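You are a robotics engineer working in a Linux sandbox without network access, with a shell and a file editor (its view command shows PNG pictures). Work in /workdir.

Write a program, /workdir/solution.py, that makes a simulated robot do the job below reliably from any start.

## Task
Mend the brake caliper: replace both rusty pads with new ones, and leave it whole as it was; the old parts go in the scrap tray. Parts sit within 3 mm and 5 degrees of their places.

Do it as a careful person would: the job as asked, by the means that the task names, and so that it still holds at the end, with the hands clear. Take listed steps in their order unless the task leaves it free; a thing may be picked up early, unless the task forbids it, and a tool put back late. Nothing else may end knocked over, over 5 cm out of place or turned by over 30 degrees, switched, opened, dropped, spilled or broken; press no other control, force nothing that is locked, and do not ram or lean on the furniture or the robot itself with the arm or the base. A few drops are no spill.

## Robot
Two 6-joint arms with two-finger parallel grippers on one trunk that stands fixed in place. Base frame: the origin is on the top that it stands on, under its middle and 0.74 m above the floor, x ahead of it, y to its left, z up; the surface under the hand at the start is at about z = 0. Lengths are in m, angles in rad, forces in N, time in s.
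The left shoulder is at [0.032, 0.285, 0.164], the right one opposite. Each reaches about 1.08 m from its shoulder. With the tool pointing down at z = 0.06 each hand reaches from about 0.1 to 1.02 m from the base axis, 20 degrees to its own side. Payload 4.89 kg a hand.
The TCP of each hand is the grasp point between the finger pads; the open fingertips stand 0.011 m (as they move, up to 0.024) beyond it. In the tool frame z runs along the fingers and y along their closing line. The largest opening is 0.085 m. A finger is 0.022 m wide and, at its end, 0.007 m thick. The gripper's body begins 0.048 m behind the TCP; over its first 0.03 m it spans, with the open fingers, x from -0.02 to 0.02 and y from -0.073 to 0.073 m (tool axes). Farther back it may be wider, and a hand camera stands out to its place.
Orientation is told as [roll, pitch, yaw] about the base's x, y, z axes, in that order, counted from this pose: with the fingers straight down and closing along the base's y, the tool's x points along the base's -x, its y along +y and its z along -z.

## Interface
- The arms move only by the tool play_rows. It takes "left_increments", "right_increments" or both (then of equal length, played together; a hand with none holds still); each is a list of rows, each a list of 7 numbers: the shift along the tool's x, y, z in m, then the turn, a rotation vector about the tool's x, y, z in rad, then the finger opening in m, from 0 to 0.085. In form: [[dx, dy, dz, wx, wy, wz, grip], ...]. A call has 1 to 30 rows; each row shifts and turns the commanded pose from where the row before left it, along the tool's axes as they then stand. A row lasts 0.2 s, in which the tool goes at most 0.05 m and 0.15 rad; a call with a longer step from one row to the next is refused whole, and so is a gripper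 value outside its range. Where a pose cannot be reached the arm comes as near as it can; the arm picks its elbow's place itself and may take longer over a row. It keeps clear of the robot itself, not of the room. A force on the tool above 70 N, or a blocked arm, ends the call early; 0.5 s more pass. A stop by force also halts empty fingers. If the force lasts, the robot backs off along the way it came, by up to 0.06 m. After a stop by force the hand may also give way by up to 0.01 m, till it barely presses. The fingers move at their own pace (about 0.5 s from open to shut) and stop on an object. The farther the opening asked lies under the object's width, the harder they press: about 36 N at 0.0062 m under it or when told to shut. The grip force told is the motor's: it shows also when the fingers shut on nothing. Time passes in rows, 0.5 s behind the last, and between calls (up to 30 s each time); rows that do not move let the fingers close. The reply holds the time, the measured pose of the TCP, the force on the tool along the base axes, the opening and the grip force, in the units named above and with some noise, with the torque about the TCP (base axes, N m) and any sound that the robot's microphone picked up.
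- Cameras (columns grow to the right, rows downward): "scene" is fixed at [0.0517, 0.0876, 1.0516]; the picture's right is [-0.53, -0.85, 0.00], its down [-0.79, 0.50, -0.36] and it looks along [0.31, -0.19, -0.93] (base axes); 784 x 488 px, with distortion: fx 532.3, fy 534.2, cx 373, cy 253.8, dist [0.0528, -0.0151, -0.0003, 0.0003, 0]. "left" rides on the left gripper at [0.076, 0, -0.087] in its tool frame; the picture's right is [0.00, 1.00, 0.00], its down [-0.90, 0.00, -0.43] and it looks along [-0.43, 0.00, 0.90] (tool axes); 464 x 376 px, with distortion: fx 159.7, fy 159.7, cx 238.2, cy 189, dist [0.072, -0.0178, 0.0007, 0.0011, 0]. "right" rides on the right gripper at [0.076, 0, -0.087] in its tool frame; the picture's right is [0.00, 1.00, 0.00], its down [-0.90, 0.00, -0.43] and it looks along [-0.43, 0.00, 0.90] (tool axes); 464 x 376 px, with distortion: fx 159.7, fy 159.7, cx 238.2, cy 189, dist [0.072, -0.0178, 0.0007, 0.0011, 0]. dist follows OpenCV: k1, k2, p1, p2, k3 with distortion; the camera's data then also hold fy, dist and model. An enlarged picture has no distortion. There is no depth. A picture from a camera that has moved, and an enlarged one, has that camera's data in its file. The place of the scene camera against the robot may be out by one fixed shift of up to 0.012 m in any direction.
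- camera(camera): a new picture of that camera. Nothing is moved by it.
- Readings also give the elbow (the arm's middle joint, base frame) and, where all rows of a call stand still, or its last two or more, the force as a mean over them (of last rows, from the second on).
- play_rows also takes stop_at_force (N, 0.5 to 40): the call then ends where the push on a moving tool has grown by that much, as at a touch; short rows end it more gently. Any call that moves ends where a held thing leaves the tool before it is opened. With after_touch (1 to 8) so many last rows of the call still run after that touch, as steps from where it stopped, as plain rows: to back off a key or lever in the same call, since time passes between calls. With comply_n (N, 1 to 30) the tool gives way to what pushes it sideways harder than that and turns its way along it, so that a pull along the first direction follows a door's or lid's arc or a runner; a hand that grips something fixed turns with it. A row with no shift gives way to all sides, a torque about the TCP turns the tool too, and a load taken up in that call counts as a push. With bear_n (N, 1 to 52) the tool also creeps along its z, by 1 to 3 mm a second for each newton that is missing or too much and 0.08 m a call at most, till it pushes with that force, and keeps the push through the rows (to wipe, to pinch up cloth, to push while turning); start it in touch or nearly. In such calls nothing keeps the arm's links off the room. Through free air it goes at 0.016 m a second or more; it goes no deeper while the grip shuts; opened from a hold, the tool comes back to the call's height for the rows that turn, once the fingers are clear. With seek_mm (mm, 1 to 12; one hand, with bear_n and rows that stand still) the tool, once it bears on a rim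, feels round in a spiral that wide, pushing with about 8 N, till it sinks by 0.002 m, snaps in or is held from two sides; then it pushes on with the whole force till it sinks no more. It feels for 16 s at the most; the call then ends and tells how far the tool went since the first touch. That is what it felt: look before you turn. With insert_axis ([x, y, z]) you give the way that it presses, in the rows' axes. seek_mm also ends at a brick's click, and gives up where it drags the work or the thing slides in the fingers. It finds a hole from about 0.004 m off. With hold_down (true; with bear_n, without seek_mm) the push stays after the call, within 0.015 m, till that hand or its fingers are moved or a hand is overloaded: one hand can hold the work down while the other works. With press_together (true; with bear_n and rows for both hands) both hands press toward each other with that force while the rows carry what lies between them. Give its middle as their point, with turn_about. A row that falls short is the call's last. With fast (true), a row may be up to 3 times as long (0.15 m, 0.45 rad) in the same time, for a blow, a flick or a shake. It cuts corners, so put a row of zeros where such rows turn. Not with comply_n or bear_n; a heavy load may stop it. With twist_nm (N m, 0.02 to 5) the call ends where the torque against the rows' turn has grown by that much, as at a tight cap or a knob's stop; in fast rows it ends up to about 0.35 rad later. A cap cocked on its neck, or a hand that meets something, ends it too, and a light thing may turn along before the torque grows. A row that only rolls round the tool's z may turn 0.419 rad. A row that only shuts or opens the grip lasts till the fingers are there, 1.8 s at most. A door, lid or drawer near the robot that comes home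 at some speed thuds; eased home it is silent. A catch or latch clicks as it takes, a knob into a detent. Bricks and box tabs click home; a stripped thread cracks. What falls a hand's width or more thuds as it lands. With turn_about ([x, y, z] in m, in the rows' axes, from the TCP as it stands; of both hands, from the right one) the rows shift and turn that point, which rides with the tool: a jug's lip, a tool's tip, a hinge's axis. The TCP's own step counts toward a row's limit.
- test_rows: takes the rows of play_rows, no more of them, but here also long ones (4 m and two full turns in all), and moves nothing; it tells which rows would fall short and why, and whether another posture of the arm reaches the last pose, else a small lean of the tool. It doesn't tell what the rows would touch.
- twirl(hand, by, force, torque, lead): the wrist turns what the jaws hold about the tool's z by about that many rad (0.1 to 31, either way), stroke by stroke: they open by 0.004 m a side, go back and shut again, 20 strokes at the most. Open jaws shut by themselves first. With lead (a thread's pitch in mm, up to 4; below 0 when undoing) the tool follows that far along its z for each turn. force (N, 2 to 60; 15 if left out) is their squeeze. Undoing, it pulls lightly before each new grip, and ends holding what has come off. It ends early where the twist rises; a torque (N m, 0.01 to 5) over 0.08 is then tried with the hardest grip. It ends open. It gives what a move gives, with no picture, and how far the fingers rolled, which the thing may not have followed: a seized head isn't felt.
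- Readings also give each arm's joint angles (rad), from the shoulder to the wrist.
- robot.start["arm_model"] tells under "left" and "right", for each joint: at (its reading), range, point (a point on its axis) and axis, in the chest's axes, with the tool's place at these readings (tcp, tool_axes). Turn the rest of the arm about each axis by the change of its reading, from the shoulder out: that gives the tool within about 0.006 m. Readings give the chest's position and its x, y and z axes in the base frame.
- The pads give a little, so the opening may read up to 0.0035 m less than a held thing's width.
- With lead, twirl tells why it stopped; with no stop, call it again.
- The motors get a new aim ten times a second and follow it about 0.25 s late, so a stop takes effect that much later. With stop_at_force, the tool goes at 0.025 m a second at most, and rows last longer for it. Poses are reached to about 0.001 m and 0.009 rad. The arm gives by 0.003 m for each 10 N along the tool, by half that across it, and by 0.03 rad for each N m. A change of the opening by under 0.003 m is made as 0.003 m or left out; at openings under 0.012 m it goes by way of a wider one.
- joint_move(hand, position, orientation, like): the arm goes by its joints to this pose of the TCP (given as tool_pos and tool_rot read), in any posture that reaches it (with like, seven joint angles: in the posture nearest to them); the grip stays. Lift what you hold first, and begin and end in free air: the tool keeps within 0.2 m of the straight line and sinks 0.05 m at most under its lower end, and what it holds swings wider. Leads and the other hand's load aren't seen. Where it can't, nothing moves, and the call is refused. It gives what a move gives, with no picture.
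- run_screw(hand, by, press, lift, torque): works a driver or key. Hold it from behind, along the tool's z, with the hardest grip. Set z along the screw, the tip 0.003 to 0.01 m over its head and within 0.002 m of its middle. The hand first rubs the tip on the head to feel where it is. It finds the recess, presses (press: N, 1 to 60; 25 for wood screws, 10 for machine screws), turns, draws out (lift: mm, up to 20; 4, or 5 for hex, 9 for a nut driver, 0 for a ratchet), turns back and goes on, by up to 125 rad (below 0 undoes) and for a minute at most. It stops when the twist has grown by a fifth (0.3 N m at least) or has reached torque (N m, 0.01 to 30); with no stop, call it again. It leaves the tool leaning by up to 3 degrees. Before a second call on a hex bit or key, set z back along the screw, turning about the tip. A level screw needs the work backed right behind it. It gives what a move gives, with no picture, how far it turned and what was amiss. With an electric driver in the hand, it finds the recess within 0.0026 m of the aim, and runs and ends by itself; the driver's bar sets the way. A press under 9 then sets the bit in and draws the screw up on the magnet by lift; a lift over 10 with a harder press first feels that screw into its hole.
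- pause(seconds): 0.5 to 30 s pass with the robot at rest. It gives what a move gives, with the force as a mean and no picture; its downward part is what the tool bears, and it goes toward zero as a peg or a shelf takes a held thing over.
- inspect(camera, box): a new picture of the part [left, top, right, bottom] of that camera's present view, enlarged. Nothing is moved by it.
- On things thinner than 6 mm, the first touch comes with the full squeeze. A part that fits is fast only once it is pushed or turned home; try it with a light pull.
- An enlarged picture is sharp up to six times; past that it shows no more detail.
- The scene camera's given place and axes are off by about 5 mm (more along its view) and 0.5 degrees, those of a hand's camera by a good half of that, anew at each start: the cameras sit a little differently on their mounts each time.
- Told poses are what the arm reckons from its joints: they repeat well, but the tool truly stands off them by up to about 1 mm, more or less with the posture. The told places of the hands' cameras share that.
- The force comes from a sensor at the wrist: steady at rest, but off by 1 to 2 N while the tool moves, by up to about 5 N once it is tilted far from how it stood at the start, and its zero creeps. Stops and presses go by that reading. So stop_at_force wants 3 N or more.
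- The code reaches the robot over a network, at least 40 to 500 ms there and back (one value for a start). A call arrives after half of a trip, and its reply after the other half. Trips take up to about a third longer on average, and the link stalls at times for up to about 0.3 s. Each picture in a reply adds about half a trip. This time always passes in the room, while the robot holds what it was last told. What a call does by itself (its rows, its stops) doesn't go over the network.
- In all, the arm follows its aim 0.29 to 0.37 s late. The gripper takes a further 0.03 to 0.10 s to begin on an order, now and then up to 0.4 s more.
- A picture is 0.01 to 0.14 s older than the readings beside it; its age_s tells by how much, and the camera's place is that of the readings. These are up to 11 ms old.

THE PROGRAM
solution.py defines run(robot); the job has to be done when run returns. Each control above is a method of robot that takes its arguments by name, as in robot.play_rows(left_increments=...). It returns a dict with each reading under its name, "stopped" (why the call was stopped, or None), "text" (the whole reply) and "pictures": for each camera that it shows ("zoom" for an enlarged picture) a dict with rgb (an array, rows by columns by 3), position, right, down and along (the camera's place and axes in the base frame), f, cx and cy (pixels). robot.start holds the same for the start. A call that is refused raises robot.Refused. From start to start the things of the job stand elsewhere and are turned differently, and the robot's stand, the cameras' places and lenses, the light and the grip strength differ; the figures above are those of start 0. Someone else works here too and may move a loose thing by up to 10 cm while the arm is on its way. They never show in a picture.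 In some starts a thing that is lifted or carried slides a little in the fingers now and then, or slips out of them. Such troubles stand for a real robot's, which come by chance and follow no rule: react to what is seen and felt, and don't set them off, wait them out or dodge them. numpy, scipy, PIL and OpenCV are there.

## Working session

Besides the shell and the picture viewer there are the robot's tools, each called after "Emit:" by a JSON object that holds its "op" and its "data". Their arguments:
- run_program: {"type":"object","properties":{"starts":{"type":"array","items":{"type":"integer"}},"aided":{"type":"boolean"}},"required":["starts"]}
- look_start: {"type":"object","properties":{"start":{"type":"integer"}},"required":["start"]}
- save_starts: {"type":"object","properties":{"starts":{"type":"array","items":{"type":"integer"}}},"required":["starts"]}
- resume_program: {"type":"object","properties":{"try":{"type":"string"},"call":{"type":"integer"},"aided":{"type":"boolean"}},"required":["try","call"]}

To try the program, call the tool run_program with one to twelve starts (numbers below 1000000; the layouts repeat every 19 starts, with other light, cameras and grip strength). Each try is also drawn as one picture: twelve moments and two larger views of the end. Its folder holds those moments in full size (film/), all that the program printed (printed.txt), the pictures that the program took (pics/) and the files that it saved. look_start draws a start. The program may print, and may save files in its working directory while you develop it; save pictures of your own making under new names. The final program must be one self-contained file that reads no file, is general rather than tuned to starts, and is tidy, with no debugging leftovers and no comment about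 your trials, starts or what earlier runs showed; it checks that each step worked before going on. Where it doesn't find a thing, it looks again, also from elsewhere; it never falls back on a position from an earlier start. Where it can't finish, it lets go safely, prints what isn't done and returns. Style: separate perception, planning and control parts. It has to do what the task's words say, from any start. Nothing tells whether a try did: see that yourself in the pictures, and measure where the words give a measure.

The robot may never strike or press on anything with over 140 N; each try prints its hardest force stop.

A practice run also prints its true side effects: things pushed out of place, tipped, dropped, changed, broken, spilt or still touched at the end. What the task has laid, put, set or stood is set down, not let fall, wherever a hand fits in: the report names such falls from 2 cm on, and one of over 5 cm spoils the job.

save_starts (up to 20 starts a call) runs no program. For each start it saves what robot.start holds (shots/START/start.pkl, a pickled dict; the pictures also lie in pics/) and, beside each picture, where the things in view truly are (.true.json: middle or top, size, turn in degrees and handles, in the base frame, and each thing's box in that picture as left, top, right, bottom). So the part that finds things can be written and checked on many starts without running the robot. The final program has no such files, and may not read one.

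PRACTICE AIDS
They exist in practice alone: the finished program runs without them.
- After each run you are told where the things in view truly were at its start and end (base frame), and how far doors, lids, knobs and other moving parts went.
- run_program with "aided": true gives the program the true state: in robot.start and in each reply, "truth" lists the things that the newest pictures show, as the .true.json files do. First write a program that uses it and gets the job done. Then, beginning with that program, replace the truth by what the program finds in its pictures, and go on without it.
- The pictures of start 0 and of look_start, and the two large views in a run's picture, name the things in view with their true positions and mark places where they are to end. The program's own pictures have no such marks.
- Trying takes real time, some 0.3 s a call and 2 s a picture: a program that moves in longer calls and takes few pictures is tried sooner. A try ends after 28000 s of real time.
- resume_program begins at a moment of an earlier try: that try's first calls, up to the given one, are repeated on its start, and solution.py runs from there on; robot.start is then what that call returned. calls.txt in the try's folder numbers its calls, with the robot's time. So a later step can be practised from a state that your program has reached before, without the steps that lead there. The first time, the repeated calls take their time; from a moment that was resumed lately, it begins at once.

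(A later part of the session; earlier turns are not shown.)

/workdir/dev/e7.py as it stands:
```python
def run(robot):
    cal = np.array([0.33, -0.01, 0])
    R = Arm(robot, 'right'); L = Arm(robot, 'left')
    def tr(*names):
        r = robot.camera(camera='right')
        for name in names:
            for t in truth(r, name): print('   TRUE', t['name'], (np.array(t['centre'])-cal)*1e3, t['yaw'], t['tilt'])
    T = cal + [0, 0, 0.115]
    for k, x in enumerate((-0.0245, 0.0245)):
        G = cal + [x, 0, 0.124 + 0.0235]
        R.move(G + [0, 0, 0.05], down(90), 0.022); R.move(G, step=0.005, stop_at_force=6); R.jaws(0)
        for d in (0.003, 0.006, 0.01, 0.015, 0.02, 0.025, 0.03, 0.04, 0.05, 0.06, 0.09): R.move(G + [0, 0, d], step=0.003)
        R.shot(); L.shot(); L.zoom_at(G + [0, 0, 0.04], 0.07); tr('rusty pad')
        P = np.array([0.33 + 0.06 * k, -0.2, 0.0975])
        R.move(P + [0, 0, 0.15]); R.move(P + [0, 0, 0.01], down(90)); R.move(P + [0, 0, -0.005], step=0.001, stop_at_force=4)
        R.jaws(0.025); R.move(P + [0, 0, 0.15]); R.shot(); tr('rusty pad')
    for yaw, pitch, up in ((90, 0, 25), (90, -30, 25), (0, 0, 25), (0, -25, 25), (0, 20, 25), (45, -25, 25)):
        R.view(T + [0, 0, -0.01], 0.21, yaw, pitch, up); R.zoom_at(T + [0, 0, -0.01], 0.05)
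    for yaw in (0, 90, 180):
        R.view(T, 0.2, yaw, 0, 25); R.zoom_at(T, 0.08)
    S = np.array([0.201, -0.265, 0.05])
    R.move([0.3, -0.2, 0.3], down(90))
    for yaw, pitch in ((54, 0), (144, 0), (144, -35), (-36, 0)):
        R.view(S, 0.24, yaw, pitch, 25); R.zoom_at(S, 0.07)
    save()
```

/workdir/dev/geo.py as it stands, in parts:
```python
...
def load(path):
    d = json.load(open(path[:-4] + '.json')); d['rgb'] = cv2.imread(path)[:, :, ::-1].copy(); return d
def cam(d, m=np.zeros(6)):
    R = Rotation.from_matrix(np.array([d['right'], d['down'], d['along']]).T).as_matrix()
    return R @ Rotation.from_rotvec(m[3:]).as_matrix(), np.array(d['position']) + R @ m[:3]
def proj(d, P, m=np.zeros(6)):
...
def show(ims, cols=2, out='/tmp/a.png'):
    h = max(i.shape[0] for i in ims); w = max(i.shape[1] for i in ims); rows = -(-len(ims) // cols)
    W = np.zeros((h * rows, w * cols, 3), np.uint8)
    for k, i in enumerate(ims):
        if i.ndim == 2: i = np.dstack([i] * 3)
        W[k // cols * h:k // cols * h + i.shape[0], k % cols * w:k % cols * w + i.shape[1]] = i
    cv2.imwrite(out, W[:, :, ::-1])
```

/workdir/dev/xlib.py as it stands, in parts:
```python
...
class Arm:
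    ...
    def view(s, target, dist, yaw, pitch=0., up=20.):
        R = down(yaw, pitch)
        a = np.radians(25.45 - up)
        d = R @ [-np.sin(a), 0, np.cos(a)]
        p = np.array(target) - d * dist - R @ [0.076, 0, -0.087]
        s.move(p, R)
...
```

View /tmp/a.png

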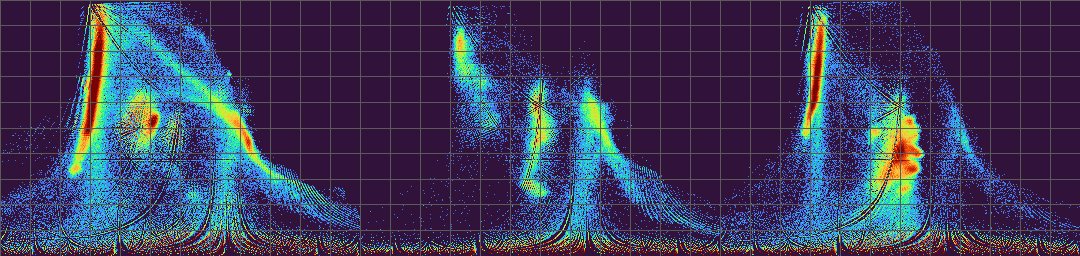

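```bash
mkdir -p /workdir/src; cd /workdir/src; cat > 10_geometry.py <<'E'
"""Replace the two pads of a brake caliper.

One hand holds the caliper down while the other draws the retaining pins.  The pins and
the anti-rattle plate wait on the bench, the rusty pads are laid in the scrap tray, and
the new pads, the plate and the pins go in as the leaflet shows.

The file has five parts: geometry, perception, planning, control and the job itself.
"""
import itertools

import cv2
import numpy as np
from scipy import ndimage
from scipy.spatial import ConvexHull
from scipy.spatial.transform import Rotation

# ======================================================================================
# Geometry: poses (4 x 4 matrices, metres) and the shapes of the things
# ======================================================================================

MM = 1e-3
X, Y, Z = np.eye(3)


def turn(axis, degrees):
    return Rotation.from_rotvec(np.asarray(axis, float) * np.radians(degrees)).as_matrix()


def pose(position=(0, 0, 0), rotation=None):
    result = np.eye(4)
    result[:3, 3] = position
    if rotation is not None:
        result[:3, :3] = rotation
    return result


def inverse(frame):
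    return pose(-frame[:3, :3].T @ frame[:3, 3], frame[:3, :3].T)


def apply(frame, points):
    return np.asarray(points) @ frame[:3, :3].T + frame[:3, 3]


def shifted(frame, offset):
    """The frame moved along the base's axes."""
    return pose(offset) @ frame


def nudge(step):
    """The pose for a shift and a rotation vector, given as six numbers."""
    return pose(step[:3], Rotation.from_rotvec(step[3:]).as_matrix())


def rotvec(rotation):
    return Rotation.from_matrix(rotation).as_rotvec()


def unit(vector):
    return vector / max(np.linalg.norm(vector), 1e-12)


def angle(a, b):
    """The angle between two directions, in degrees."""
    return np.degrees(np.arccos(np.clip(unit(a) @ unit(b), -1, 1)))


def heading(vector):
    return np.degrees(np.arctan2(vector[1], vector[0]))


def apart(a, b):
    """The distance (m) and the turn (degrees) between two poses."""
    return (np.linalg.norm(a[:3, 3] - b[:3, 3]),
            np.degrees(np.linalg.norm(rotvec(a[:3, :3].T @ b[:3, :3]))))


def between(a, b, share):
    """The pose that share of the way from a to b."""
    spin = Rotation.from_rotvec(share * rotvec(a[:3, :3].T @ b[:3, :3])).as_matrix()
    return pose(a[:3, 3] + share * (b[:3, 3] - a[:3, 3]), a[:3, :3] @ spin)


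class Solid:
    """A convex piece of one colour.  Its outline is made of points, its bulk of planes."""

    def __init__(self, colour, points, bulk=None):
        self.colour = colour
        self.points = np.asarray(points, float) * MM
        hull = ConvexHull(self.points if bulk is None else np.asarray(bulk, float) * MM)
        self.planes = np.unique(hull.equations.round(7), axis=0)


def box(colour, xs, ys, zs, fillet=0.0):
    """A block between the given limits (mm), with rounded edges."""
    limits = np.sort(np.array([xs, ys, zs], float))
    corners = np.array(list(itertools.product(*limits)))
    if not fillet:
        return Solid(colour, corners)
    outward = np.sign(corners - limits.mean(1))
    ways = np.array([unit(np.array(w, float)) * (1 + 0.03 * (sum(w) > 1))
                     for w in itertools.product((0, 1), repeat=3) if any(w)])
    points = corners[:, None] + fillet * outward[:, None] * (ways - 1)
    return Solid(colour, points.reshape(-1, 3), corners)


def turned(colour, axis, centre, profile, sides=16):
    """A round piece along an axis (0, 1 or 2); profile lists (place on the axis, radius)."""
    phi = np.arange(sides) * 2 * np.pi / sides
    ring = np.c_[np.cos(phi), np.sin(phi)] * 1.01
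    return Solid(colour, np.vstack([np.insert(centre + radius * ring, axis, at, axis=1)
                                    for at, radius in profile]))


E
cat > 15_shapes.py <<'E'
def caliper_shape():
    """x runs along the pins, away from their heads; the origin is on the bench."""
    solids = [box('wood', (-75, 75), (-100, 100), (0, 12), 1.5),
              turned('brass', 2, (42, -59), [(112, 5.5), (118, 5.5), (129, 2.5)], 8)]
    for side in (-1, 1):
        solids += [box('red', (28 * side, 55 * side), (-71, 71), (40, 112), 4),
                   box('red', (-28, 28), (39 * side, 71 * side), (100, 112), 1.5),
                   box('red', (-15.5, 15.5), (53.5 * side, 59.5 * side), (112, 115)),
                   box('red', (12 * side, 28 * side), (-39, 39), (40, 50)),
                   turned('red', 0, (26 * side, 119), [(-43.5, 7.5), (-29, 7.5)]),
                   turned('red', 0, (26 * side, 119), [(29, 8), (50, 8)])]
        for end in (-1, 1):
            solids += [
                box('red', (12 * side, 28 * side), (39 * end, 71 * end), (40, 100), 1.5),
                box('steel', (12 * side, 21 * side), (34 * end, 39 * end), (50, 104)),
                box('wood', (30 * side, 52 * side), (46 * end, 66 * end), (12, 40)),
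                turned('red', 0, (20 * end, 76), [(55 * side, 16), (60 * side, 15)], 12),
                turned('dark', 0, (56 * end, 98), [(55 * side, 5.5), (61 * side, 5.5)], 6)]
    return solids


def pad_shape(colour, lining):
    """x points to the lining, z to the tab; the origin is amid the back plate's foot."""
    return [box(colour, (-2.5, 2.5), (-38, 38), (0, 61), 0.8),
            box(colour, (-2.5, 2.5), (-35, 35), (61, 78), 0.8),
            box(colour, (-2.5, 2.5), (-14, 14), (78, 92), 1.0),
            box('dark', (2.5, 2.5 + lining), (-31, 31), (3, 54), 0.8)]


def tray_shape():
    solids = [box('dark', (-82, 82), (-102, 102), (0, 4))]
    for side in (-1, 1):
        solids += [box('dark', (80 * side, 85 * side), (-97, 97), (0, 28)),
                   box('dark', (-77, 77), (100 * side, 105 * side), (0, 28))]
    return solids


SHAPES = {
    'caliper': caliper_shape(),
    'pin': [turned('brass', 0, (0, 0), [(-7.5, 5.2), (-6.7, 6), (6.7, 6), (7.5, 5.2)]),
            turned('brass', 0, (0, 0), [(7.5, 3), (90.5, 3), (96.5, 1.1)])],
    'plate': [box('steel', (-19.5, 19.5), (-52, 52), (0, 2)),
              box('steel', (-10, 10), (-10, 10), (2, 22), 2.5)],
    'rusty pad': pad_shape('rust', 3),
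    'new pad': pad_shape('blue', 11),
    'stand': [box('wood', (-48, 48), (-52, 52), (0, 8)),
              box('wood', (-20, 20), (-48, 48), (8, 34)),
              box('wood', (-48, -41), (-52, 52), (8, 34)),
              box('wood', (41, 48), (-52, 52), (8, 34))],
    'tray': tray_shape(),
}


E
cat > 18_things.py <<'E'
class Thing:
    """A shape at a place.  Its pose is None while nobody knows where it is."""

    def __init__(self, kind, place=None, solids=None):
        self.kind = kind
        self.pose = place
        self.solids = solids or SHAPES[kind]
        self.points = np.vstack([solid.points for solid in self.solids])
        self.planes = np.vstack([solid.planes for solid in self.solids]).astype(np.float32)
        self.first_plane = np.cumsum([0] + [len(solid.planes) for solid in self.solids[:-1]])
        self.colours = np.array([solid.colour for solid in self.solids])
        self.middle = (self.points.min(0) + self.points.max(0)) / 2
        self.radius = np.linalg.norm(self.points - self.middle, axis=1).max()

    def at(self, place):
        """A copy of the thing at another place."""
        other = Thing.__new__(Thing)
        other.__dict__.update(self.__dict__, pose=place)
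        return other

    @property
    def centre(self):
        return apply(self.pose, self.middle)

    def hits(self, origin, rays, margin=0.0):
        """How far along each ray each solid begins (rays x solids); inf for a miss."""
        offset = (self.planes[:, :3] @ apply(inverse(self.pose), origin) + self.planes[:, 3]
                  - margin).astype(np.float32)
        slope = self.planes[:, :3] @ (rays @ self.pose[:3, :3]).T.astype(np.float32)
        slope[slope == 0] = 1e-12
        reach = -offset[:, None] / slope
        enter = np.maximum.reduceat(np.where(slope < 0, reach, -np.inf), self.first_plane)
        leave = np.minimum.reduceat(np.where(slope > 0, reach, np.inf), self.first_plane)
        return np.where((enter < leave) & (enter > 0), enter, np.inf).T

    def distance(self, points):
        """About how far each point is from the thing; below zero inside it."""
        local = apply(inverse(self.pose), points).astype(np.float32)
        beyond = self.planes[:, :3] @ local.T + self.planes[:, 3:]
        return np.maximum.reduceat(beyond, self.first_plane).min(0)


E
cat > 20_vision.py <<'E'
# ======================================================================================
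# Perception: pictures, colours, and fitting the shapes to them
# ======================================================================================

# Hue range (degrees) and least saturation of each paint, with the bench taken as grey.
PAINTS = {'red': (-16, 8, 0.36), 'rust': (8.5, 24, 0.26), 'wood': (24, 41, 0.25),
          'brass': (41, 85, 0.2), 'blue': (195, 240, 0.38)}


def bench_tint(rgb):
    """The colour of the bench in a picture that shows much of it, with green as 1."""
    hsv = cv2.cvtColor(rgb, cv2.COLOR_RGB2HSV)
    grey = rgb[(hsv[..., 1] < 95) & (hsv[..., 2] > 70) & (hsv[..., 2] < 210)].astype(float)
    return np.median(grey / grey[:, 1:2], axis=0) if len(grey) else np.ones(3)


class Lens:
    """What is learnt about one camera: its colour cast, and how it sits on its mount."""

    def __init__(self):
        self.tint = np.ones(3)
        self.mount = np.zeros(6)


class View:
    """One picture without distortion.  screens are the robot's parts that hide some of it."""

    def __init__(self, picture, lens, screens=()):
        axes = np.array([picture['right'], picture['down'], picture['along']]).T
        self.told = pose(picture['position'], Rotation.from_matrix(axes).as_matrix())
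        self.focal = picture['f']
        self.middle = np.array([picture['cx'], picture['cy']])
        self.rgb = np.asarray(picture['rgb'], np.uint8)
        self.size = np.array(self.rgb.shape[1::-1])
        self.lens = lens
        self.screens = list(screens)
        self._layers = {}

    @property
    def pose(self):
        return self.told @ nudge(self.lens.mount)

    def project(self, points):
        local = apply(inverse(self.pose), points)
        return local[..., :2] / np.maximum(local[..., 2:], 1e-3) * self.focal + self.middle

    def rays(self, pixels):
        """The directions of the pixels, each of depth 1."""
        flat = (np.atleast_2d(pixels) - self.middle) / self.focal
        return np.c_[flat, np.ones(len(flat))] @ self.pose[:3, :3].T

    def on_level(self, pixels, height):
        """Where the pixels lie if they show something at that height."""
        eye, rays = self.pose[:3, 3], self.rays(pixels)
        return eye + rays * ((height - eye[2]) / np.minimum(rays[:, 2:], -1e-3))

    def shows(self, pixels, border=0):
        return np.all((pixels >= border) & (pixels <= self.size - 1 - border), axis=-1)

    def layer(self, name):
        """'steel': the balanced picture.  A paint: how surely (0 to 1) each pixel has it."""
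        if name not in self._layers:
            self._layers[name] = self._make_layer(name)
        return self._layers[name]

    def _make_layer(self, name):
        if name == 'steel':
            balanced = (self.rgb / (255 * self.lens.tint)).astype(np.float32)
            return cv2.GaussianBlur(balanced, (0, 0), 0.7)
        hue, saturation, value = cv2.split(cv2.cvtColor(self.layer('steel'), cv2.COLOR_RGB2HSV))
        low, high, least = PAINTS[name]
        off = np.abs((hue - (low + high) / 2 + 180) % 360 - 180)
        return (np.clip(0.5 + ((high - low) / 2 - off) / 5, 0, 1)
                * np.clip(0.5 + (saturation - least) / 0.14, 0, 1)
                * np.clip((saturation * value - 0.03) / 0.04, 0, 1))

    def sample(self, name, pixels):
        pixels = pixels.astype(np.float32)
        return cv2.remap(self.layer(name), pixels[..., 0], pixels[..., 1], cv2.INTER_LINEAR,
                         borderMode=cv2.BORDER_REPLICATE)


def first_hits(things, eye, rays, margin=0.0):
    """The depth and the colour of what each ray meets first."""
    depth, colour = np.full(len(rays), np.inf), np.full(len(rays), '', '<U8')
    ways = rays / np.linalg.norm(rays, axis=1, keepdims=True)
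    for thing in things:
        near = np.flatnonzero(np.linalg.norm(np.cross(ways, thing.centre - eye), axis=1)
                              < thing.radius + 2 * margin)
        if len(near):
            hits = thing.hits(eye, rays[near], margin)
            nearer = hits.min(1) < depth[near]
            depth[near[nearer]] = hits.min(1)[nearer]
            colour[near[nearer]] = thing.colours[hits.argmin(1)[nearer]]
    return depth, colour


def outline(thing, paint, view, others, spacing):
    """Points of the thing where the paint's patch should end, and its outward directions."""
    eye = view.pose[:3, 3]
    points, normals, owners = [], [], []
    for index, solid in enumerate(thing.solids):
        if solid.colour != paint and thing.kind == 'caliper':
            continue
        corners = apply(thing.pose, solid.points)
        pixels = view.project(corners)
        ring = cv2.convexHull(pixels.astype(np.float32), returnPoints=False)[:, 0]
        ends = np.roll(ring, -1)
        sides = pixels[ends] - pixels[ring]
        lengths = np.linalg.norm(sides, axis=1) + 1e-9
        run = np.r_[0, np.cumsum(lengths)]
        marks = np.arange(0.5, run[-1], max(spacing, run[-1] / 400))
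        side = np.searchsorted(run, marks) - 1
        share = ((marks - run[side]) / lengths[side])[:, None]
        points.append(corners[ring[side]] * (1 - share) + corners[ends[side]] * share)
        normals.append(sides[side, ::-1] * [1, -1] / lengths[side, None])
        owners.append(np.full(len(marks), index))
    points, normals, owners = np.vstack(points), np.vstack(normals), np.concatenate(owners)
    shown = view.shows(view.project(points), 3)
    points, normals, owners = points[shown], normals[shown], owners[shown]

    own = thing.hits(eye, points - eye, 0.5 * MM)
    own[np.arange(len(owners)), owners] = np.inf
    depth, behind = first_hits([*others, *view.screens], eye, points - eye, 0.3 * MM)
    behind = np.where(own.min(1) < depth, thing.colours[own.argmin(1)], behind)
    painted = thing.colours[owners] == paint
    edge = (painted != (behind == paint)) | (paint == 'steel')
    keep = edge & (np.minimum(depth, own.min(1)) > 1)
    return points[keep], np.where(painted[:, None], normals, -normals)[keep]


def find_edges(view, paint, pixels, normals, reach):
    """How far along each direction the patch truly ends, and how plainly (0 to 1)."""
    steps = np.arange(-reach - 3, reach + 4)
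    line = view.sample(paint, pixels[:, None] + steps[:, None] * normals[:, None])
    fall = (line[:, :-4] + line[:, 1:-3] - line[:, 3:-1] - line[:, 4:]) / 2
    if paint == 'steel':
        fall = np.linalg.norm(fall, axis=2)
        fall = fall / (fall + 0.12)
    steps = steps[3:-3]
    peaks = (fall[:, 1:-1] >= fall[:, :-2]) & (fall[:, 1:-1] >= fall[:, 2:])
    best = (peaks * fall[:, 1:-1] * np.exp(-0.5 * (steps / reach) ** 2)).argmax(1)
    rows = np.arange(len(best))
    before, here, after = (fall[rows, best + k] for k in range(3))
    fine = np.clip(0.5 * (after - before) / np.maximum(2 * here - before - after, 1e-6), -0.5, 0.5)
    return steps[best] + fine, np.clip((here - 0.2) / 0.4, 0, 1) * peaks[rows, best]


def edge_equations(thing, paint, view, others, reach):
    """Misses of the outline (pixels), their weights, and how they change with the thing's
    pose (about its centre, in base axes) and with the camera's mount."""
    camera = view.pose
    scale = view.focal / np.linalg.norm(thing.centre - camera[:3, 3])
    reach = int(np.clip(reach * scale, 3, 40))
    points, normals = outline(thing, paint, view, others, 4 + reach / 4)
    if len(points) == 0:
        return np.zeros(0), np.zeros(0), np.zeros((0, 6)), np.zeros((0, 6))
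    misses, plain = find_edges(view, paint, view.project(points), normals, reach)
    local = apply(inverse(camera), points)
    slope = np.c_[normals, -np.sum(normals * local[:, :2], 1) / local[:, 2]]
    slope *= view.focal / local[:, 2:]
    in_base = slope @ camera[:3, :3].T
    return (misses, plain, np.c_[in_base, np.cross(points - thing.centre, in_base)],
            -np.c_[slope, np.cross(local, slope)])


def robust_step(slopes, misses, weights, offset, spread):
    """The step that best closes the misses, while offset + step stays about within spread."""
    step = np.zeros(len(spread))
    for _ in range(4):
        left = misses - slopes @ step
        usual = max(1.5 * np.median(np.abs(left[weights > 0])), 0.8) if weights.any() else 1.0
        trust = weights / (1 + (left / (2 * usual)) ** 2) / (3 * usual) ** 2
        step = np.linalg.solve(slopes.T @ (slopes * trust[:, None]) + np.diag(spread ** -2.0),
                               slopes.T @ (misses * trust) - offset / spread ** 2)
    return step


def moved(thing, step):
    """The thing after a shift and a turn about its centre."""
    return thing.at(pose(thing.centre) @ nudge(step) @ pose(-thing.centre) @ thing.pose)


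PAINT_OF = {'caliper': 'red', 'pin': 'brass', 'plate': 'steel', 'rusty pad': 'rust',
            'new pad': 'blue', 'stand': 'wood'}
LEVEL = np.array([0.03, 0.03, 1e-5, 1e-5, 1e-5, 0.5])   # may only slide and turn on its support
FREE = np.array([0.02, 0.02, 0.02, 0.3, 0.3, 0.3])
MOUNT_PLAY = np.array([0.002, 0.002, 0.003, 0.004, 0.004, 0.004])


def fit(thing, views, others=(), spread=FREE, reach=0.008, axes=np.eye(3)):
    """Fit the thing's outline to the views.  spread tells how far it may shift along and turn
    about the axes.  Returns the thing at its new place and the share of its outline seen."""
    paint, offset = PAINT_OF[thing.kind], np.zeros(6)
    to_base = np.kron(np.eye(2), axes)
    for span in np.geomspace(reach, 0.8 * MM, 7):
        misses, weights, slopes, _ = map(np.concatenate, zip(*[
            edge_equations(thing, paint, view, others, span) for view in views]))
        if weights.sum() < 6:
            return thing, 0.0
        step = robust_step(slopes @ to_base, misses, weights, offset, spread)
        thing, offset = moved(thing, to_base @ step), offset + step
    return thing, float(np.mean((weights > 0.3) & (np.abs(misses) < 2.0)))


def fit_with_mount(thing, views, others=()):
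    """Fit a thing that stands on the bench together with the mount of the views' camera."""
    lens = views[0].lens
    for span in np.geomspace(8 * MM, 1 * MM, 8):
        misses, weights, by_pose, by_mount = map(np.concatenate, zip(*[
            edge_equations(thing, PAINT_OF[thing.kind], view, others, span) for view in views]))
        step = robust_step(np.c_[by_pose, by_mount], misses, weights * 0.2,
                           np.r_[np.zeros(6), lens.mount], np.r_[LEVEL, MOUNT_PLAY])
        thing, lens.mount = moved(thing, step[:6]), lens.mount + step[6:]
    return thing, float(np.mean((weights > 0.3) & (np.abs(misses) < 2.0)))


E
cd ../dev; cat > v.py <<'E'
import glob, json, time, pickle, os
for _f in sorted(glob.glob('/workdir/src/*.py')): exec(compile(open(_f).read(), _f, 'exec'))
from geo import load, show
def overlay(view, things, paints=None, full=False, s=1, others=()):
    im = cv2.resize(view.rgb, None, fx=s, fy=s, interpolation=cv2.INTER_CUBIC)
    for k, t in enumerate(things):
        if full:
            for so in t.solids:
                px = (view.project(apply(t.pose, so.points)) + .5) * s - .5
                cv2.polylines(im, [(cv2.convexHull(np.clip(px,-9000,9000).astype(np.float32)) * 16).astype(np.int32)], True, (0, 255, 0), 1, cv2.LINE_AA, 4)
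        else:
            P, n = outline(t, paints[k] if paints else PAINT_OF[t.kind], view, [o for o in things if o is not t]+list(others), 4)
            for u in (view.project(P) + .5) * s - .5: cv2.circle(im, tuple((u * 16).astype(int)), 12, (0, 255, 0), -1, cv2.LINE_AA, 4)
    return im
E
cat > t1.py <<'E'
from v import *
L = Lens(); L.tint = np.array([1.06, 1, .85])
def V(r, n): return View(load(glob.glob(f'/workdir/runs/{r:03d}_start0/pics/{n:03d}_zoom.png')[0]), L)
vs = [V(9, 177), V(9, 180), V(9, 182), V(3, 6), V(3, 11), V(3, 15), V(3, 19), V(3, 24), V(8, 27)]
c = Thing('caliper', pose([.33, -.01, 0])); t = time.time()
c, q = fit_with_mount(c, vs[:3]); print(c.pose[:3, 3], heading(c.pose[:3, 0]), q, L.mount * 1e3, time.time() - t)
for v in vs:
    d, q = fit(c, [v], spread=LEVEL, reach=.003); print(d.pose[:3, 3] * 1e3, heading(d.pose[:3, 0]), q)
S = Lens(); S.tint = np.array([1.07, 1, .89])
sv = [View(load(f'/workdir/runs/002_start14/pics/{n:03d}_zoom.png'), S) for n in (8, 9)]
c2, q = fit(Thing('caliper', pose([.38, .04, 0])), sv, reach=.02, spread=np.array([.02,.02,.02,.01,.01,.01])); print(c2.pose, q)
show([overlay(sv[0], [c2], full=True), overlay(sv[1], [c2], full=True), overlay(vs[0], [c], s=1.5), overlay(vs[1], [c], s=1.5, full=True)])
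E
python3 t1.py
```

```text
[ 0.3297 -0.0099  0.    ] -0.3731805407176223 0.8973429951690821 [-0.5946  0.9309  2.1976 -1.5831 -0.971  -0.4689] 0.22628545761108398
[329.7266  -9.937   -0.    ] -0.3797513843748062 0.8973509933774835
[329.6601  -9.9191   0.0003] -0.3640191853000749 0.911504424778761
[329.7422  -9.8998   0.    ] -0.372281623139779 0.89
[330.0003  -9.9068  -0.0007] -0.3534930148903698 0.6697247706422018
[330.3776  -9.9895  -0.0006] -0.12486914791942971 0.593607305936073
[329.8523 -10.0002   0.0004] -0.3147483153862233 0.5720338983050848
[329.7737  -9.5032  -0.0005] -0.13106662782769582 0.5
[329.9154  -9.8312   0.0002] -0.35903595675179123 0.6656891495601173
[329.0145 -10.3628   0.0001] -0.4583749747664149 0.34210526315789475
[[ 1.     -0.0055  0.007   0.3802]
 [ 0.0055  1.     -0.0013  0.0312]
 [-0.007   0.0013  1.      0.0122]
 [ 0.      0.      0.      1.    ]] 0.6467991169977925
```

View /tmp/a.png

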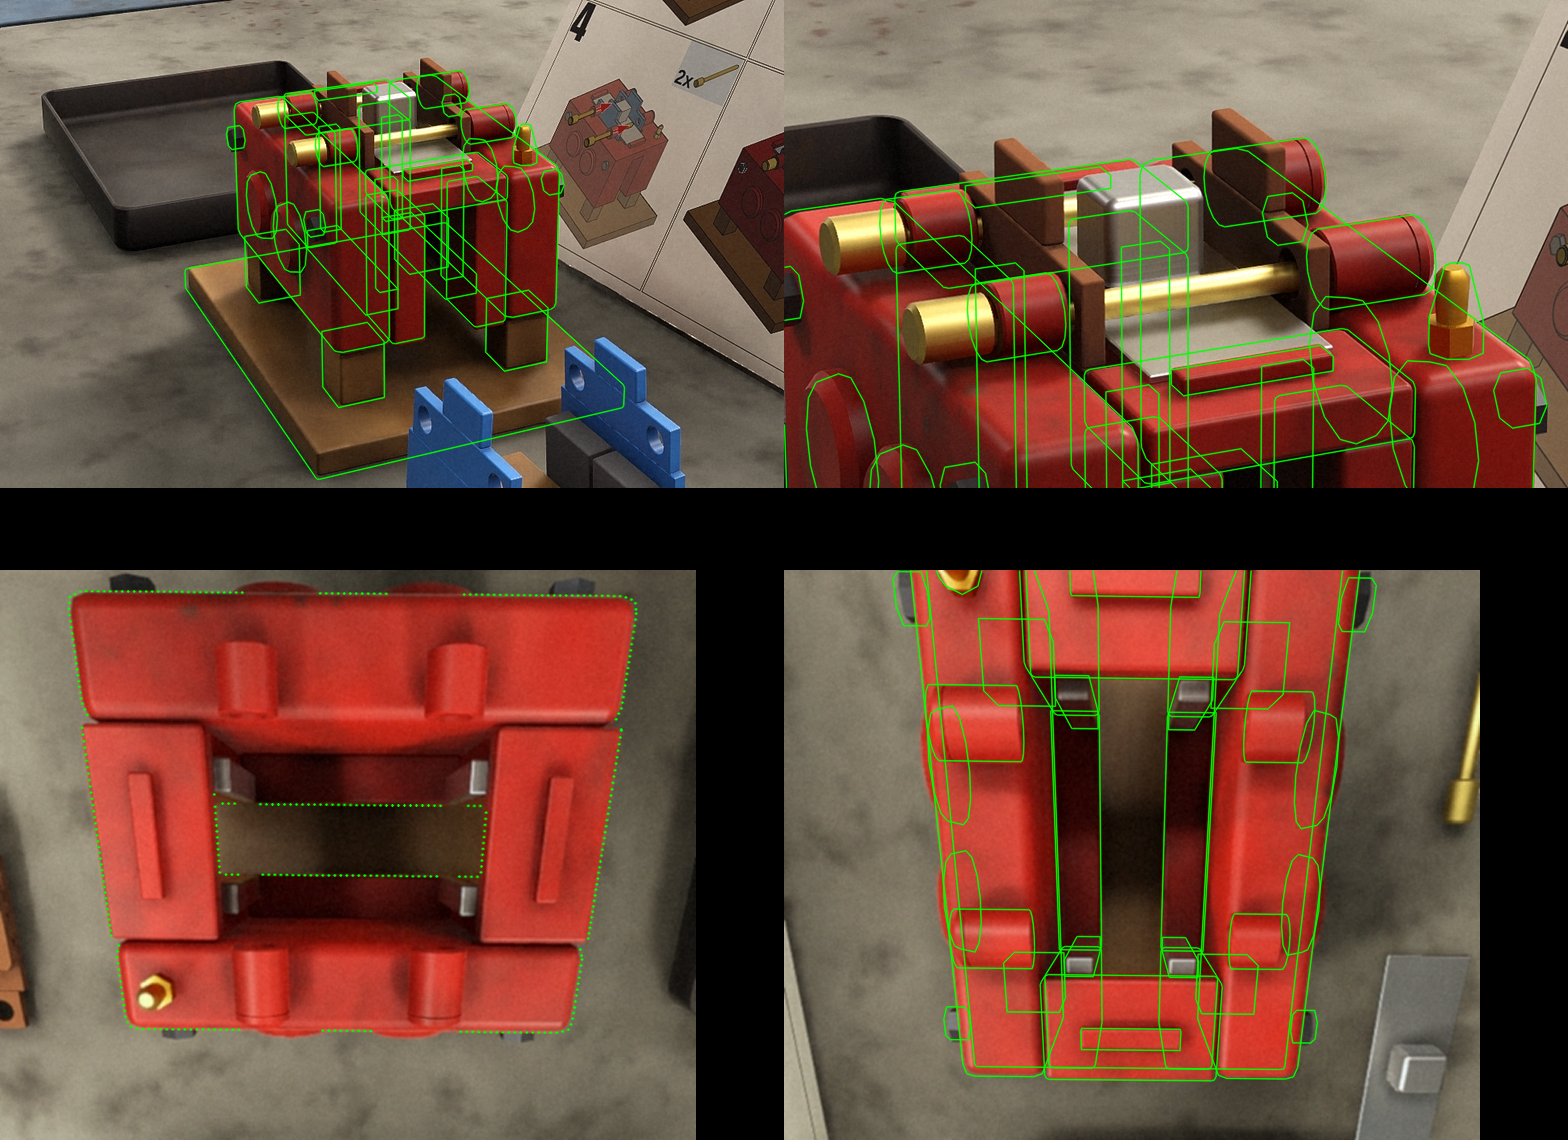

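```bash
cd /workdir/dev; cat > dims.py <<'E'
from v import *
from scipy.optimize import least_squares
L = Lens(); L.tint = np.array([1.06, 1, .85]); L.mount = np.array([-.6,.9,2.2,-1.6,-1,-.5])*1e-3
S = Lens(); S.tint = np.array([1.07, 1, .89])
def V(r, n): return View(load(glob.glob(f'/workdir/runs/{r:03d}_start0/pics/{n:03d}_zoom.png')[0]), L)
def SV(n): return View(load(f'/workdir/runs/002_start14/pics/{n:03d}_zoom.png'), S)
D = dict(hy=71, hx=55, top=112, bot=40, fil=4, by=71, wy=39, lx=12, fb0=43.5, fr=7.5, rb1=50, rr=8, px=60, py=20, pr=16, pz=76, base=12, bx=61, bz=98, byy=56, brz=100, bi=29,
         ph=61, ew=35, eh=78, tw=14, lw=31, l0=3, l1=54, pt=2.5, sb=8, sc=20, scy=48, sw=41, swh=34, hl=15, cone=6, sr=3, tipr=1.1)
def shapes(d):
    g = type('D', (), d)
    c = [box('wood', (-75, 75), (-100, 100), (0, g.base), 1.5), turned('brass', 2, (42, -59), [(112, 5.5), (118, 5.5), (129, 2.5)], 8)]
    for side in (-1, 1):
        c += [box('red', (28 * side, g.hx * side), (-g.hy, g.hy), (g.bot, g.top), g.fil), box('red', (-28, 28), (g.wy * side, g.by * side), (g.brz, 112), 1.5),
              box('red', (-15.5, 15.5), (53.5 * side, 59.5 * side), (112, 115)), box('red', (g.lx * side, 28 * side), (-39, 39), (g.bot, 50)),
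              turned('red', 0, (26 * side, 119), [(-g.fb0, g.fr), (-g.bi, g.fr)]), turned('red', 0, (26 * side, 119), [(g.bi, g.rr), (g.rb1, g.rr)])]
        for end in (-1, 1):
            c += [box('red', (g.lx * side, 28 * side), (g.wy * end, g.by * end), (g.bot, g.brz), 1.5), box('steel', (12 * side, 21 * side), (34 * end, 39 * end), (50, 104)),
                  box('wood', (30 * side, 52 * side), (46 * end, 66 * end), (g.base, g.bot)), turned('red', 0, (g.py * end, g.pz), [(g.hx * side, g.pr), (g.px * side, g.pr-1)], 12),
                  turned('dark', 0, (g.byy * end, g.bz), [(g.hx * side, 5.5), (g.bx * side, 5.5)], 6)]
    def pad(col, li): return [box(col, (-g.pt, g.pt), (-38, 38), (0, g.ph), 0.8), box(col, (-g.pt, g.pt), (-g.ew, g.ew), (g.ph, g.eh), 0.8), box(col, (-g.pt, g.pt), (-g.tw, g.tw), (g.eh, 92), 1.0), box('dark', (g.pt, 2.5 + li), (-g.lw, g.lw), (g.l0, g.l1), 0.8)]
    return {'caliper': c, 'new pad': pad('blue', 11), 'rusty pad': pad('rust', 3), 'plate': SHAPES['plate'],
      'pin': [turned('brass', 0, (0, 0), [(-7.5, 5.2), (-6.7, 6), (g.hl-8.3, 6), (g.hl-7.5, 5.2)]), turned('brass', 0, (0, 0), [(g.hl-7.5, g.sr), (96.5-g.cone, g.sr), (96.5, g.tipr)])],
      'stand': [box('wood', (-48, 48), (-52, 52), (0, g.sb)), box('wood', (-g.sc, g.sc), (-g.scy, g.scy), (g.sb, 34)), box('wood', (-48, -g.sw), (-52, 52), (g.sb, g.swh)), box('wood', (g.sw, 48), (-52, 52), (g.sb, g.swh))]}
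def assembly(C): return [Thing('caliper', C)] + [Thing('pin', C @ pose([-.051, y, .119])) for y in (-.026, .026)] + [Thing('plate', C @ pose([0, 0, .112])), Thing('rusty pad', C @ pose([-.0245, 0, .05])), Thing('rusty pad', C @ pose([.0245, 0, .05], turn(Z, 180)))]
def stand(T): return [Thing('stand', T)] + [Thing('new pad', T @ pose(rotation=turn(Z, a)) @ pose([-.037, 0, .008], turn(Y, 3))) for a in (0, 180)]
A = assembly(pose([.33, -.01, 0])); B = assembly(pose([.38, .04, 0])) + stand(pose([.352, -.178, 0], turn(Z, 5)))
S.mount = np.zeros(6); c2, q = fit(B[0], [SV(8), SV(9)], B[1:], reach=.02, spread=np.array([.02,.02,.02,.01,.01,.01]))
m = inverse(SV(8).told) @ B[0].pose @ inverse(c2.pose) @ SV(8).told; S.mount = np.r_[m[:3, 3], rotvec(m[:3, :3])]
groups = [([Thing('caliper', pose([.33, -.01, 0]))], [V(9, n) for n in (164,166,169,171,173,175,177, 180, 182)]), (A, [V(3, n) for n in (6, 11, 12, 15, 19, 24)]), (B, [SV(8), SV(9), SV(10)]),
          (stand(pose([.201, -.265, 0], turn(Z, -36))), [V(9, n) for n in (185, 188, 190, 192)]),
          ([Thing('pin', pose([.138, -.0235, .006], turn(Z, -90) @ turn(Y, 2)))], [V(8, 39)])]
keys = list(D); D0 = np.array([D[k] for k in keys], float)
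for it, reach in enumerate((.005, .003, .002, .0015, .001)):
    sh = shapes(D); obs = []; things = []
    for ts, vs in groups:
        ts[:] = [Thing(t.kind, t.pose, sh[t.kind]) for t in ts]
        for t in ts:
            things.append(t)
            for v in vs:
                for paint in [PAINT_OF[t.kind]] + (['wood'] if t.kind == 'caliper' and v.lens is S else []):
                    P, n = outline(t, paint, v, [o for o in ts if o is not t], 6)
                    if not len(P): continue
                    u = v.project(P); mi, w = find_edges(v, paint, u, n, int(np.clip(reach * v.focal / np.linalg.norm(t.centre - v.pose[:3, 3]), 3, 30)))
                    hulls = [cv2.convexHull(v.project(apply(t.pose, s.points)).astype(np.float32)) for s in t.solids]
                    own = np.array([[abs(cv2.pointPolygonTest(h, tuple(map(float, p)), True)) for h in hulls] for p in u]).argmin(1)
                    for o in set(own):
                        k = (own == o) & (w > .3)
                        if k.any(): obs.append((len(things) - 1, v, o, (u + n * mi[:, None])[k], n[k] * (1 if t.solids[o].colour == paint else -1)))
    m0, s0 = L.mount.copy(), S.mount.copy(); cache = {}
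    def res(x):
        key = x[:len(keys)].tobytes()
        if key not in cache: cache[key] = shapes(dict(zip(keys, x[:len(keys)])))
        sh = cache[key]; y = x[len(keys):].reshape(-1, 6) * 1e-3; L.mount = m0 + y[0]; S.mount = s0 + y[1]
        ps = [moved(t, y[2 + i]).pose for i, t in enumerate(things)]; r = []; cams = {}
        for i, v, o, u, n in obs:
            if id(v) not in cams: cams[id(v)] = inverse(v.pose)
            q = apply(cams[id(v)] @ ps[i], sh[things[i].kind][o].points); px = q[:, :2] / q[:, 2:] * v.focal + v.middle
            r.append((n * u).sum(1) - (n @ px.T).max(1))
        pri = [y[2 + i] * 1e3 * ([.1, .1, 100, 100, 100, .01] if t.kind in ('caliper', 'stand', 'plate') else [.1, .1, 30, 30, 30, .01] if t.kind == 'pin' else [.1,.1,.1,.01,.01,.01]) for i, t in enumerate(things)]
        r = np.concatenate(r); r = np.sign(r) * np.sqrt(np.log1p(r * r))
        return np.concatenate([r] + pri + [(x[:len(keys)] - D0) * .3, L.mount * 300, S.mount * 50])
    x0 = np.r_[[D[k] for k in keys], np.zeros(12 + 6 * len(things))]
    def jac(x):
        r0 = res(x); return np.array([(res(x + .02 * e) - r0) / .02 for e in np.eye(len(x))]).T
    r = least_squares(res, x0, jac, max_nfev=4); res(r.x); D = dict(zip(keys, r.x)); y = r.x[len(keys):].reshape(-1, 6) * 1e-3
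    for i, t in enumerate(things): t.pose = moved(t, y[2 + i]).pose
    print(it, np.median(abs(r.fun)), L.mount * 1e3)
print({k: round(float(v), 1) for k, v in D.items()})
for ts, vs in groups:
    for t in ts:
        if t.kind in ('caliper', 'stand') or len(ts)==1: ref = t.pose; print(t.kind, t.pose[:3, 3] * 1e3, heading(t.pose[:3, 0]))
        else: p = inverse(ref) @ t.pose; print('   ', t.kind, (p[:3, 3] * 1e3).round(1), p[:3, 2].round(3), p[:3,0].round(3))
show([overlay(groups[2][1][2], groups[2][0]), overlay(groups[2][1][1], groups[2][0]), overlay(groups[3][1][2], groups[3][0], s=1.28), overlay(groups[3][1][0], groups[3][0], s=1.28)])
E
time python3 dims.py
```

```text
0 0.7672170177810992 [-0.1161  2.1386 -1.2282 -2.5794 -2.3435 -2.933 ]
1 0.5895935782066755 [ 0.2654  2.0668 -1.1581 -2.7284 -3.9266 -3.5859]
2 0.538623046017475 [ 0.3838  1.9491 -1.1378 -3.1947 -4.4276 -3.7208]
3 0.5201472904511604 [ 0.3153  1.865  -1.0734 -3.3999 -3.9123 -4.129 ]
4 0.49859609773804225 [ 0.3153  1.865  -1.0734 -3.3999 -3.9123 -4.129 ]
{'hy': 72.2, 'hx': 56.1, 'top': 112.8, 'bot': 38.4, 'fil': 5.4, 'by': 72.4, 'wy': 39.3, 'lx': 12.8, 'fb0': 44.4, 'fr': 7.7, 'rb1': 49.1, 'rr': 9.1, 'px': 60.0, 'py': 20.0, 'pr': 16.0, 'pz': 76.0, 'base': 14.4, 'bx': 61.0, 'bz': 98.0, 'byy': 56.0, 'brz': 100.5, 'bi': 28.2, 'ph': 61.4, 'ew': 35.0, 'eh': 78.2, 'tw': 14.0, 'lw': 32.6, 'l0': 3.0, 'l1': 51.4, 'pt': 2.6, 'sb': 6.6, 'sc': 21.7, 'scy': 43.5, 'sw': 40.8, 'swh': 33.2, 'hl': 16.1, 'cone': 5.9, 'sr': 3.0, 'tipr': 1.2}
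caliper [329.7318  -9.7967   0.0315] -0.1722748487924345
caliper [329.8928  -9.8307  -0.0101] -0.3419216981832694
    pin [-51.2 -26.4 119. ] [-0. -0.  1.] [1.    0.007 0.   ]
    pin [-51.4  25.  119. ] [-0. -0.  1.] [1.    0.014 0.   ]
    plate [  0.1  -0.2 112. ] [ 0. -0.  1.] [ 1.     0.004 -0.   ]
    rusty pad [-25.2   0.2  50. ] [ 0.009 -0.005  1.   ] [ 1.     0.004 -0.009]
    rusty pad [27.2  0.1 49.5] [-0.032 -0.001  0.999] [-0.999 -0.011 -0.032]
caliper [419.5352  19.8781   0.0028] -2.2906943403293005
    pin [-51.9 -29.  119. ] [0. 0. 1.] [ 0.999  0.053 -0.   ]
    pin [-51.2  25.4 119. ] [0. 0. 1.] [ 0.998  0.057 -0.   ]
    plate [ -0.    0.8 112. ] [0. 0. 1.] [ 1.    -0.012 -0.   ]
    rusty pad [-26.3  -8.9  53.3] [-0.027 -0.009  1.   ] [ 1.    -0.015  0.027]
    rusty pad [23.4 -5.3 53.1] [-0.038 -0.02   0.999] [-0.999  0.002 -0.038]
stand [ 381.0321 -199.3343   -0.0032] 3.121463412933448
    new pad [-29.4   9.9  -1. ] [ 0.03  -0.008  1.   ] [ 1.     0.006 -0.03 ]
    new pad [61.1 13.  -3.5] [-0.178  0.033  0.984] [-0.979  0.098 -0.18 ]
stand [ 200.3257 -264.7015    0.0042] -36.57213876449795
    new pad [-36.7   0.3   8.1] [ 0.049 -0.001  0.999] [ 0.999 -0.003 -0.049]
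    new pad [38.4 -0.2  7.7] [-0.067  0.002  0.998] [-0.998 -0.004 -0.067]
pin [136.0947 -22.9116   6.0026] -88.42366365430263
real	0m25.518s
user	0m30.802s
sys	0m0.415s
```

View /tmp/a.png

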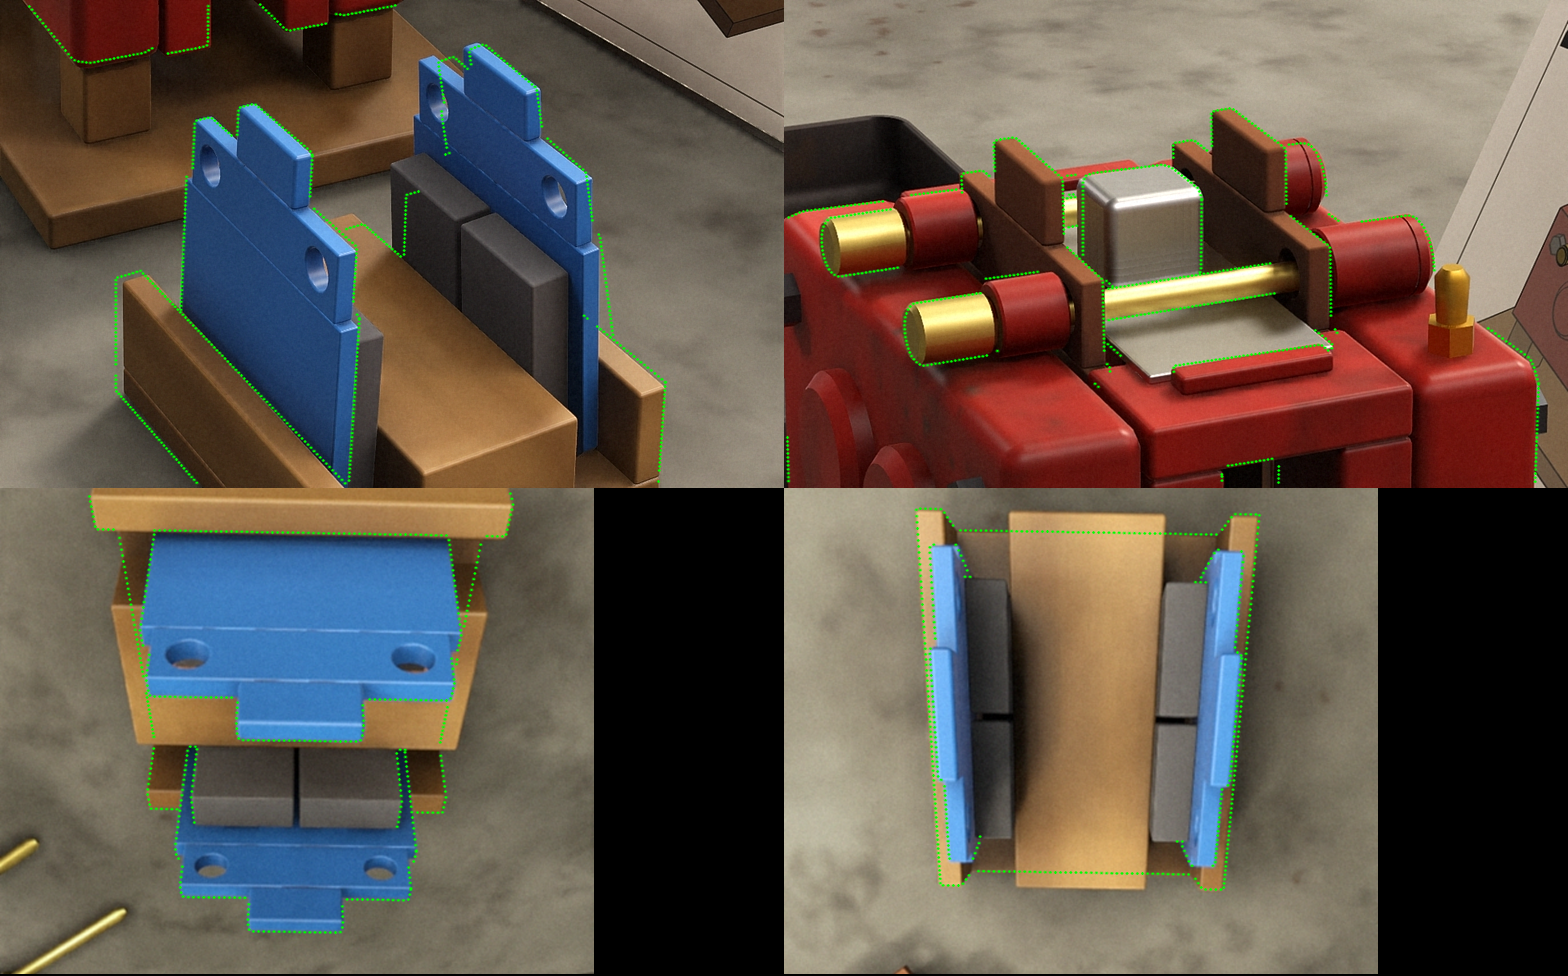

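```bash
cd /workdir/dev; sed -i 's/\[SV(8), SV(9)\], B\[1:\], reach/[SV(8), SV(9)], reach/; s/hy=71, hx=55/hy=72, hx=56/; s/by=71/by=72/; s/scy=48/scy=52/; s/sc=20/sc=22/; s/px=60/px=61/; s/pz=76/pz=80/; s/lw=31/lw=32/; s/l1=54/l1=52/; s/\[.138, -.0235, .006\]/[.1365, -.023, .006]/' dims.py; python3 dims.py | tail -22
```

```text
4 0.5046326597610217 [ 0.1345  1.9562 -1.2599 -3.3944 -3.0269 -4.1458]
{'hy': 72.4, 'hx': 56.1, 'top': 112.9, 'bot': 39.0, 'fil': 5.7, 'by': 72.4, 'wy': 39.3, 'lx': 12.8, 'fb0': 34.0, 'fr': 7.7, 'rb1': 49.0, 'rr': 9.2, 'px': 63.3, 'py': 21.4, 'pr': 14.9, 'pz': 76.5, 'base': 15.2, 'bx': 61.0, 'bz': 98.0, 'byy': 56.0, 'brz': 100.5, 'bi': 28.3, 'ph': 61.6, 'ew': 35.1, 'eh': 77.9, 'tw': 14.0, 'lw': 32.6, 'l0': 3.0, 'l1': 51.2, 'pt': 2.5, 'sb': 6.9, 'sc': 21.9, 'scy': 52.1, 'sw': 41.0, 'swh': 33.7, 'hl': 14.5, 'cone': 6.0, 'sr': 3.0, 'tipr': 1.4}
caliper [329.7082  -9.7869   0.0284] -0.25546830000545495
caliper [329.894   -9.8497  -0.0089] -0.3060004476970736
    pin [-51.4 -26.6 119. ] [ 0. -0.  1.] [ 1.    0.01 -0.  ]
    pin [-51.3  25.  119. ] [ 0. -0.  1.] [ 1.     0.019 -0.   ]
    plate [  0.1  -0.2 112. ] [ 0. -0.  1.] [ 1.     0.006 -0.   ]
    rusty pad [-25.5   0.6  50.2] [ 0.012 -0.012  1.   ] [ 1.     0.011 -0.012]
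    rusty pad [27.4  1.4 49.7] [-0.033 -0.019  0.999] [-0.999 -0.017 -0.034]
caliper [430.6821  -0.9063   0.0009] -1.6649242942018427
    pin [-51.5 -29.9 119. ] [-0.  0.  1.] [ 0.998  0.067 -0.   ]
    pin [-50.8  24.7 119. ] [0. 0. 1.] [ 1.     0.028 -0.   ]
    plate [ -0.6   0.6 112. ] [0. 0. 1.] [ 1.     0.014 -0.   ]
    rusty pad [-20.2   9.4  47.2] [-0.023 -0.031  0.999] [1.    0.008 0.023]
    rusty pad [21.7 -5.1 51.2] [0.01  0.043 0.999] [-1.    -0.004  0.01 ]
stand [ 385.404  -233.3514   -0.0013] 0.7819324387605852
    new pad [-65.1  50.3   2. ] [0.07  0.045 0.997] [ 0.979  0.188 -0.077]
    new pad [21.1 25.7 15.5] [-0.034 -0.096  0.995] [-0.993 -0.109 -0.045]
stand [ 200.3238 -264.7142   -0.0037] -36.58189015500353
    new pad [-36.6   0.2   8.3] [0.047 0.001 0.999] [ 0.999 -0.001 -0.047]
    new pad [39.3  0.4  7.9] [-0.073 -0.006  0.997] [-0.997 -0.031 -0.073]
pin [136.3812 -22.9854   6.0029] -88.7459459010531
```

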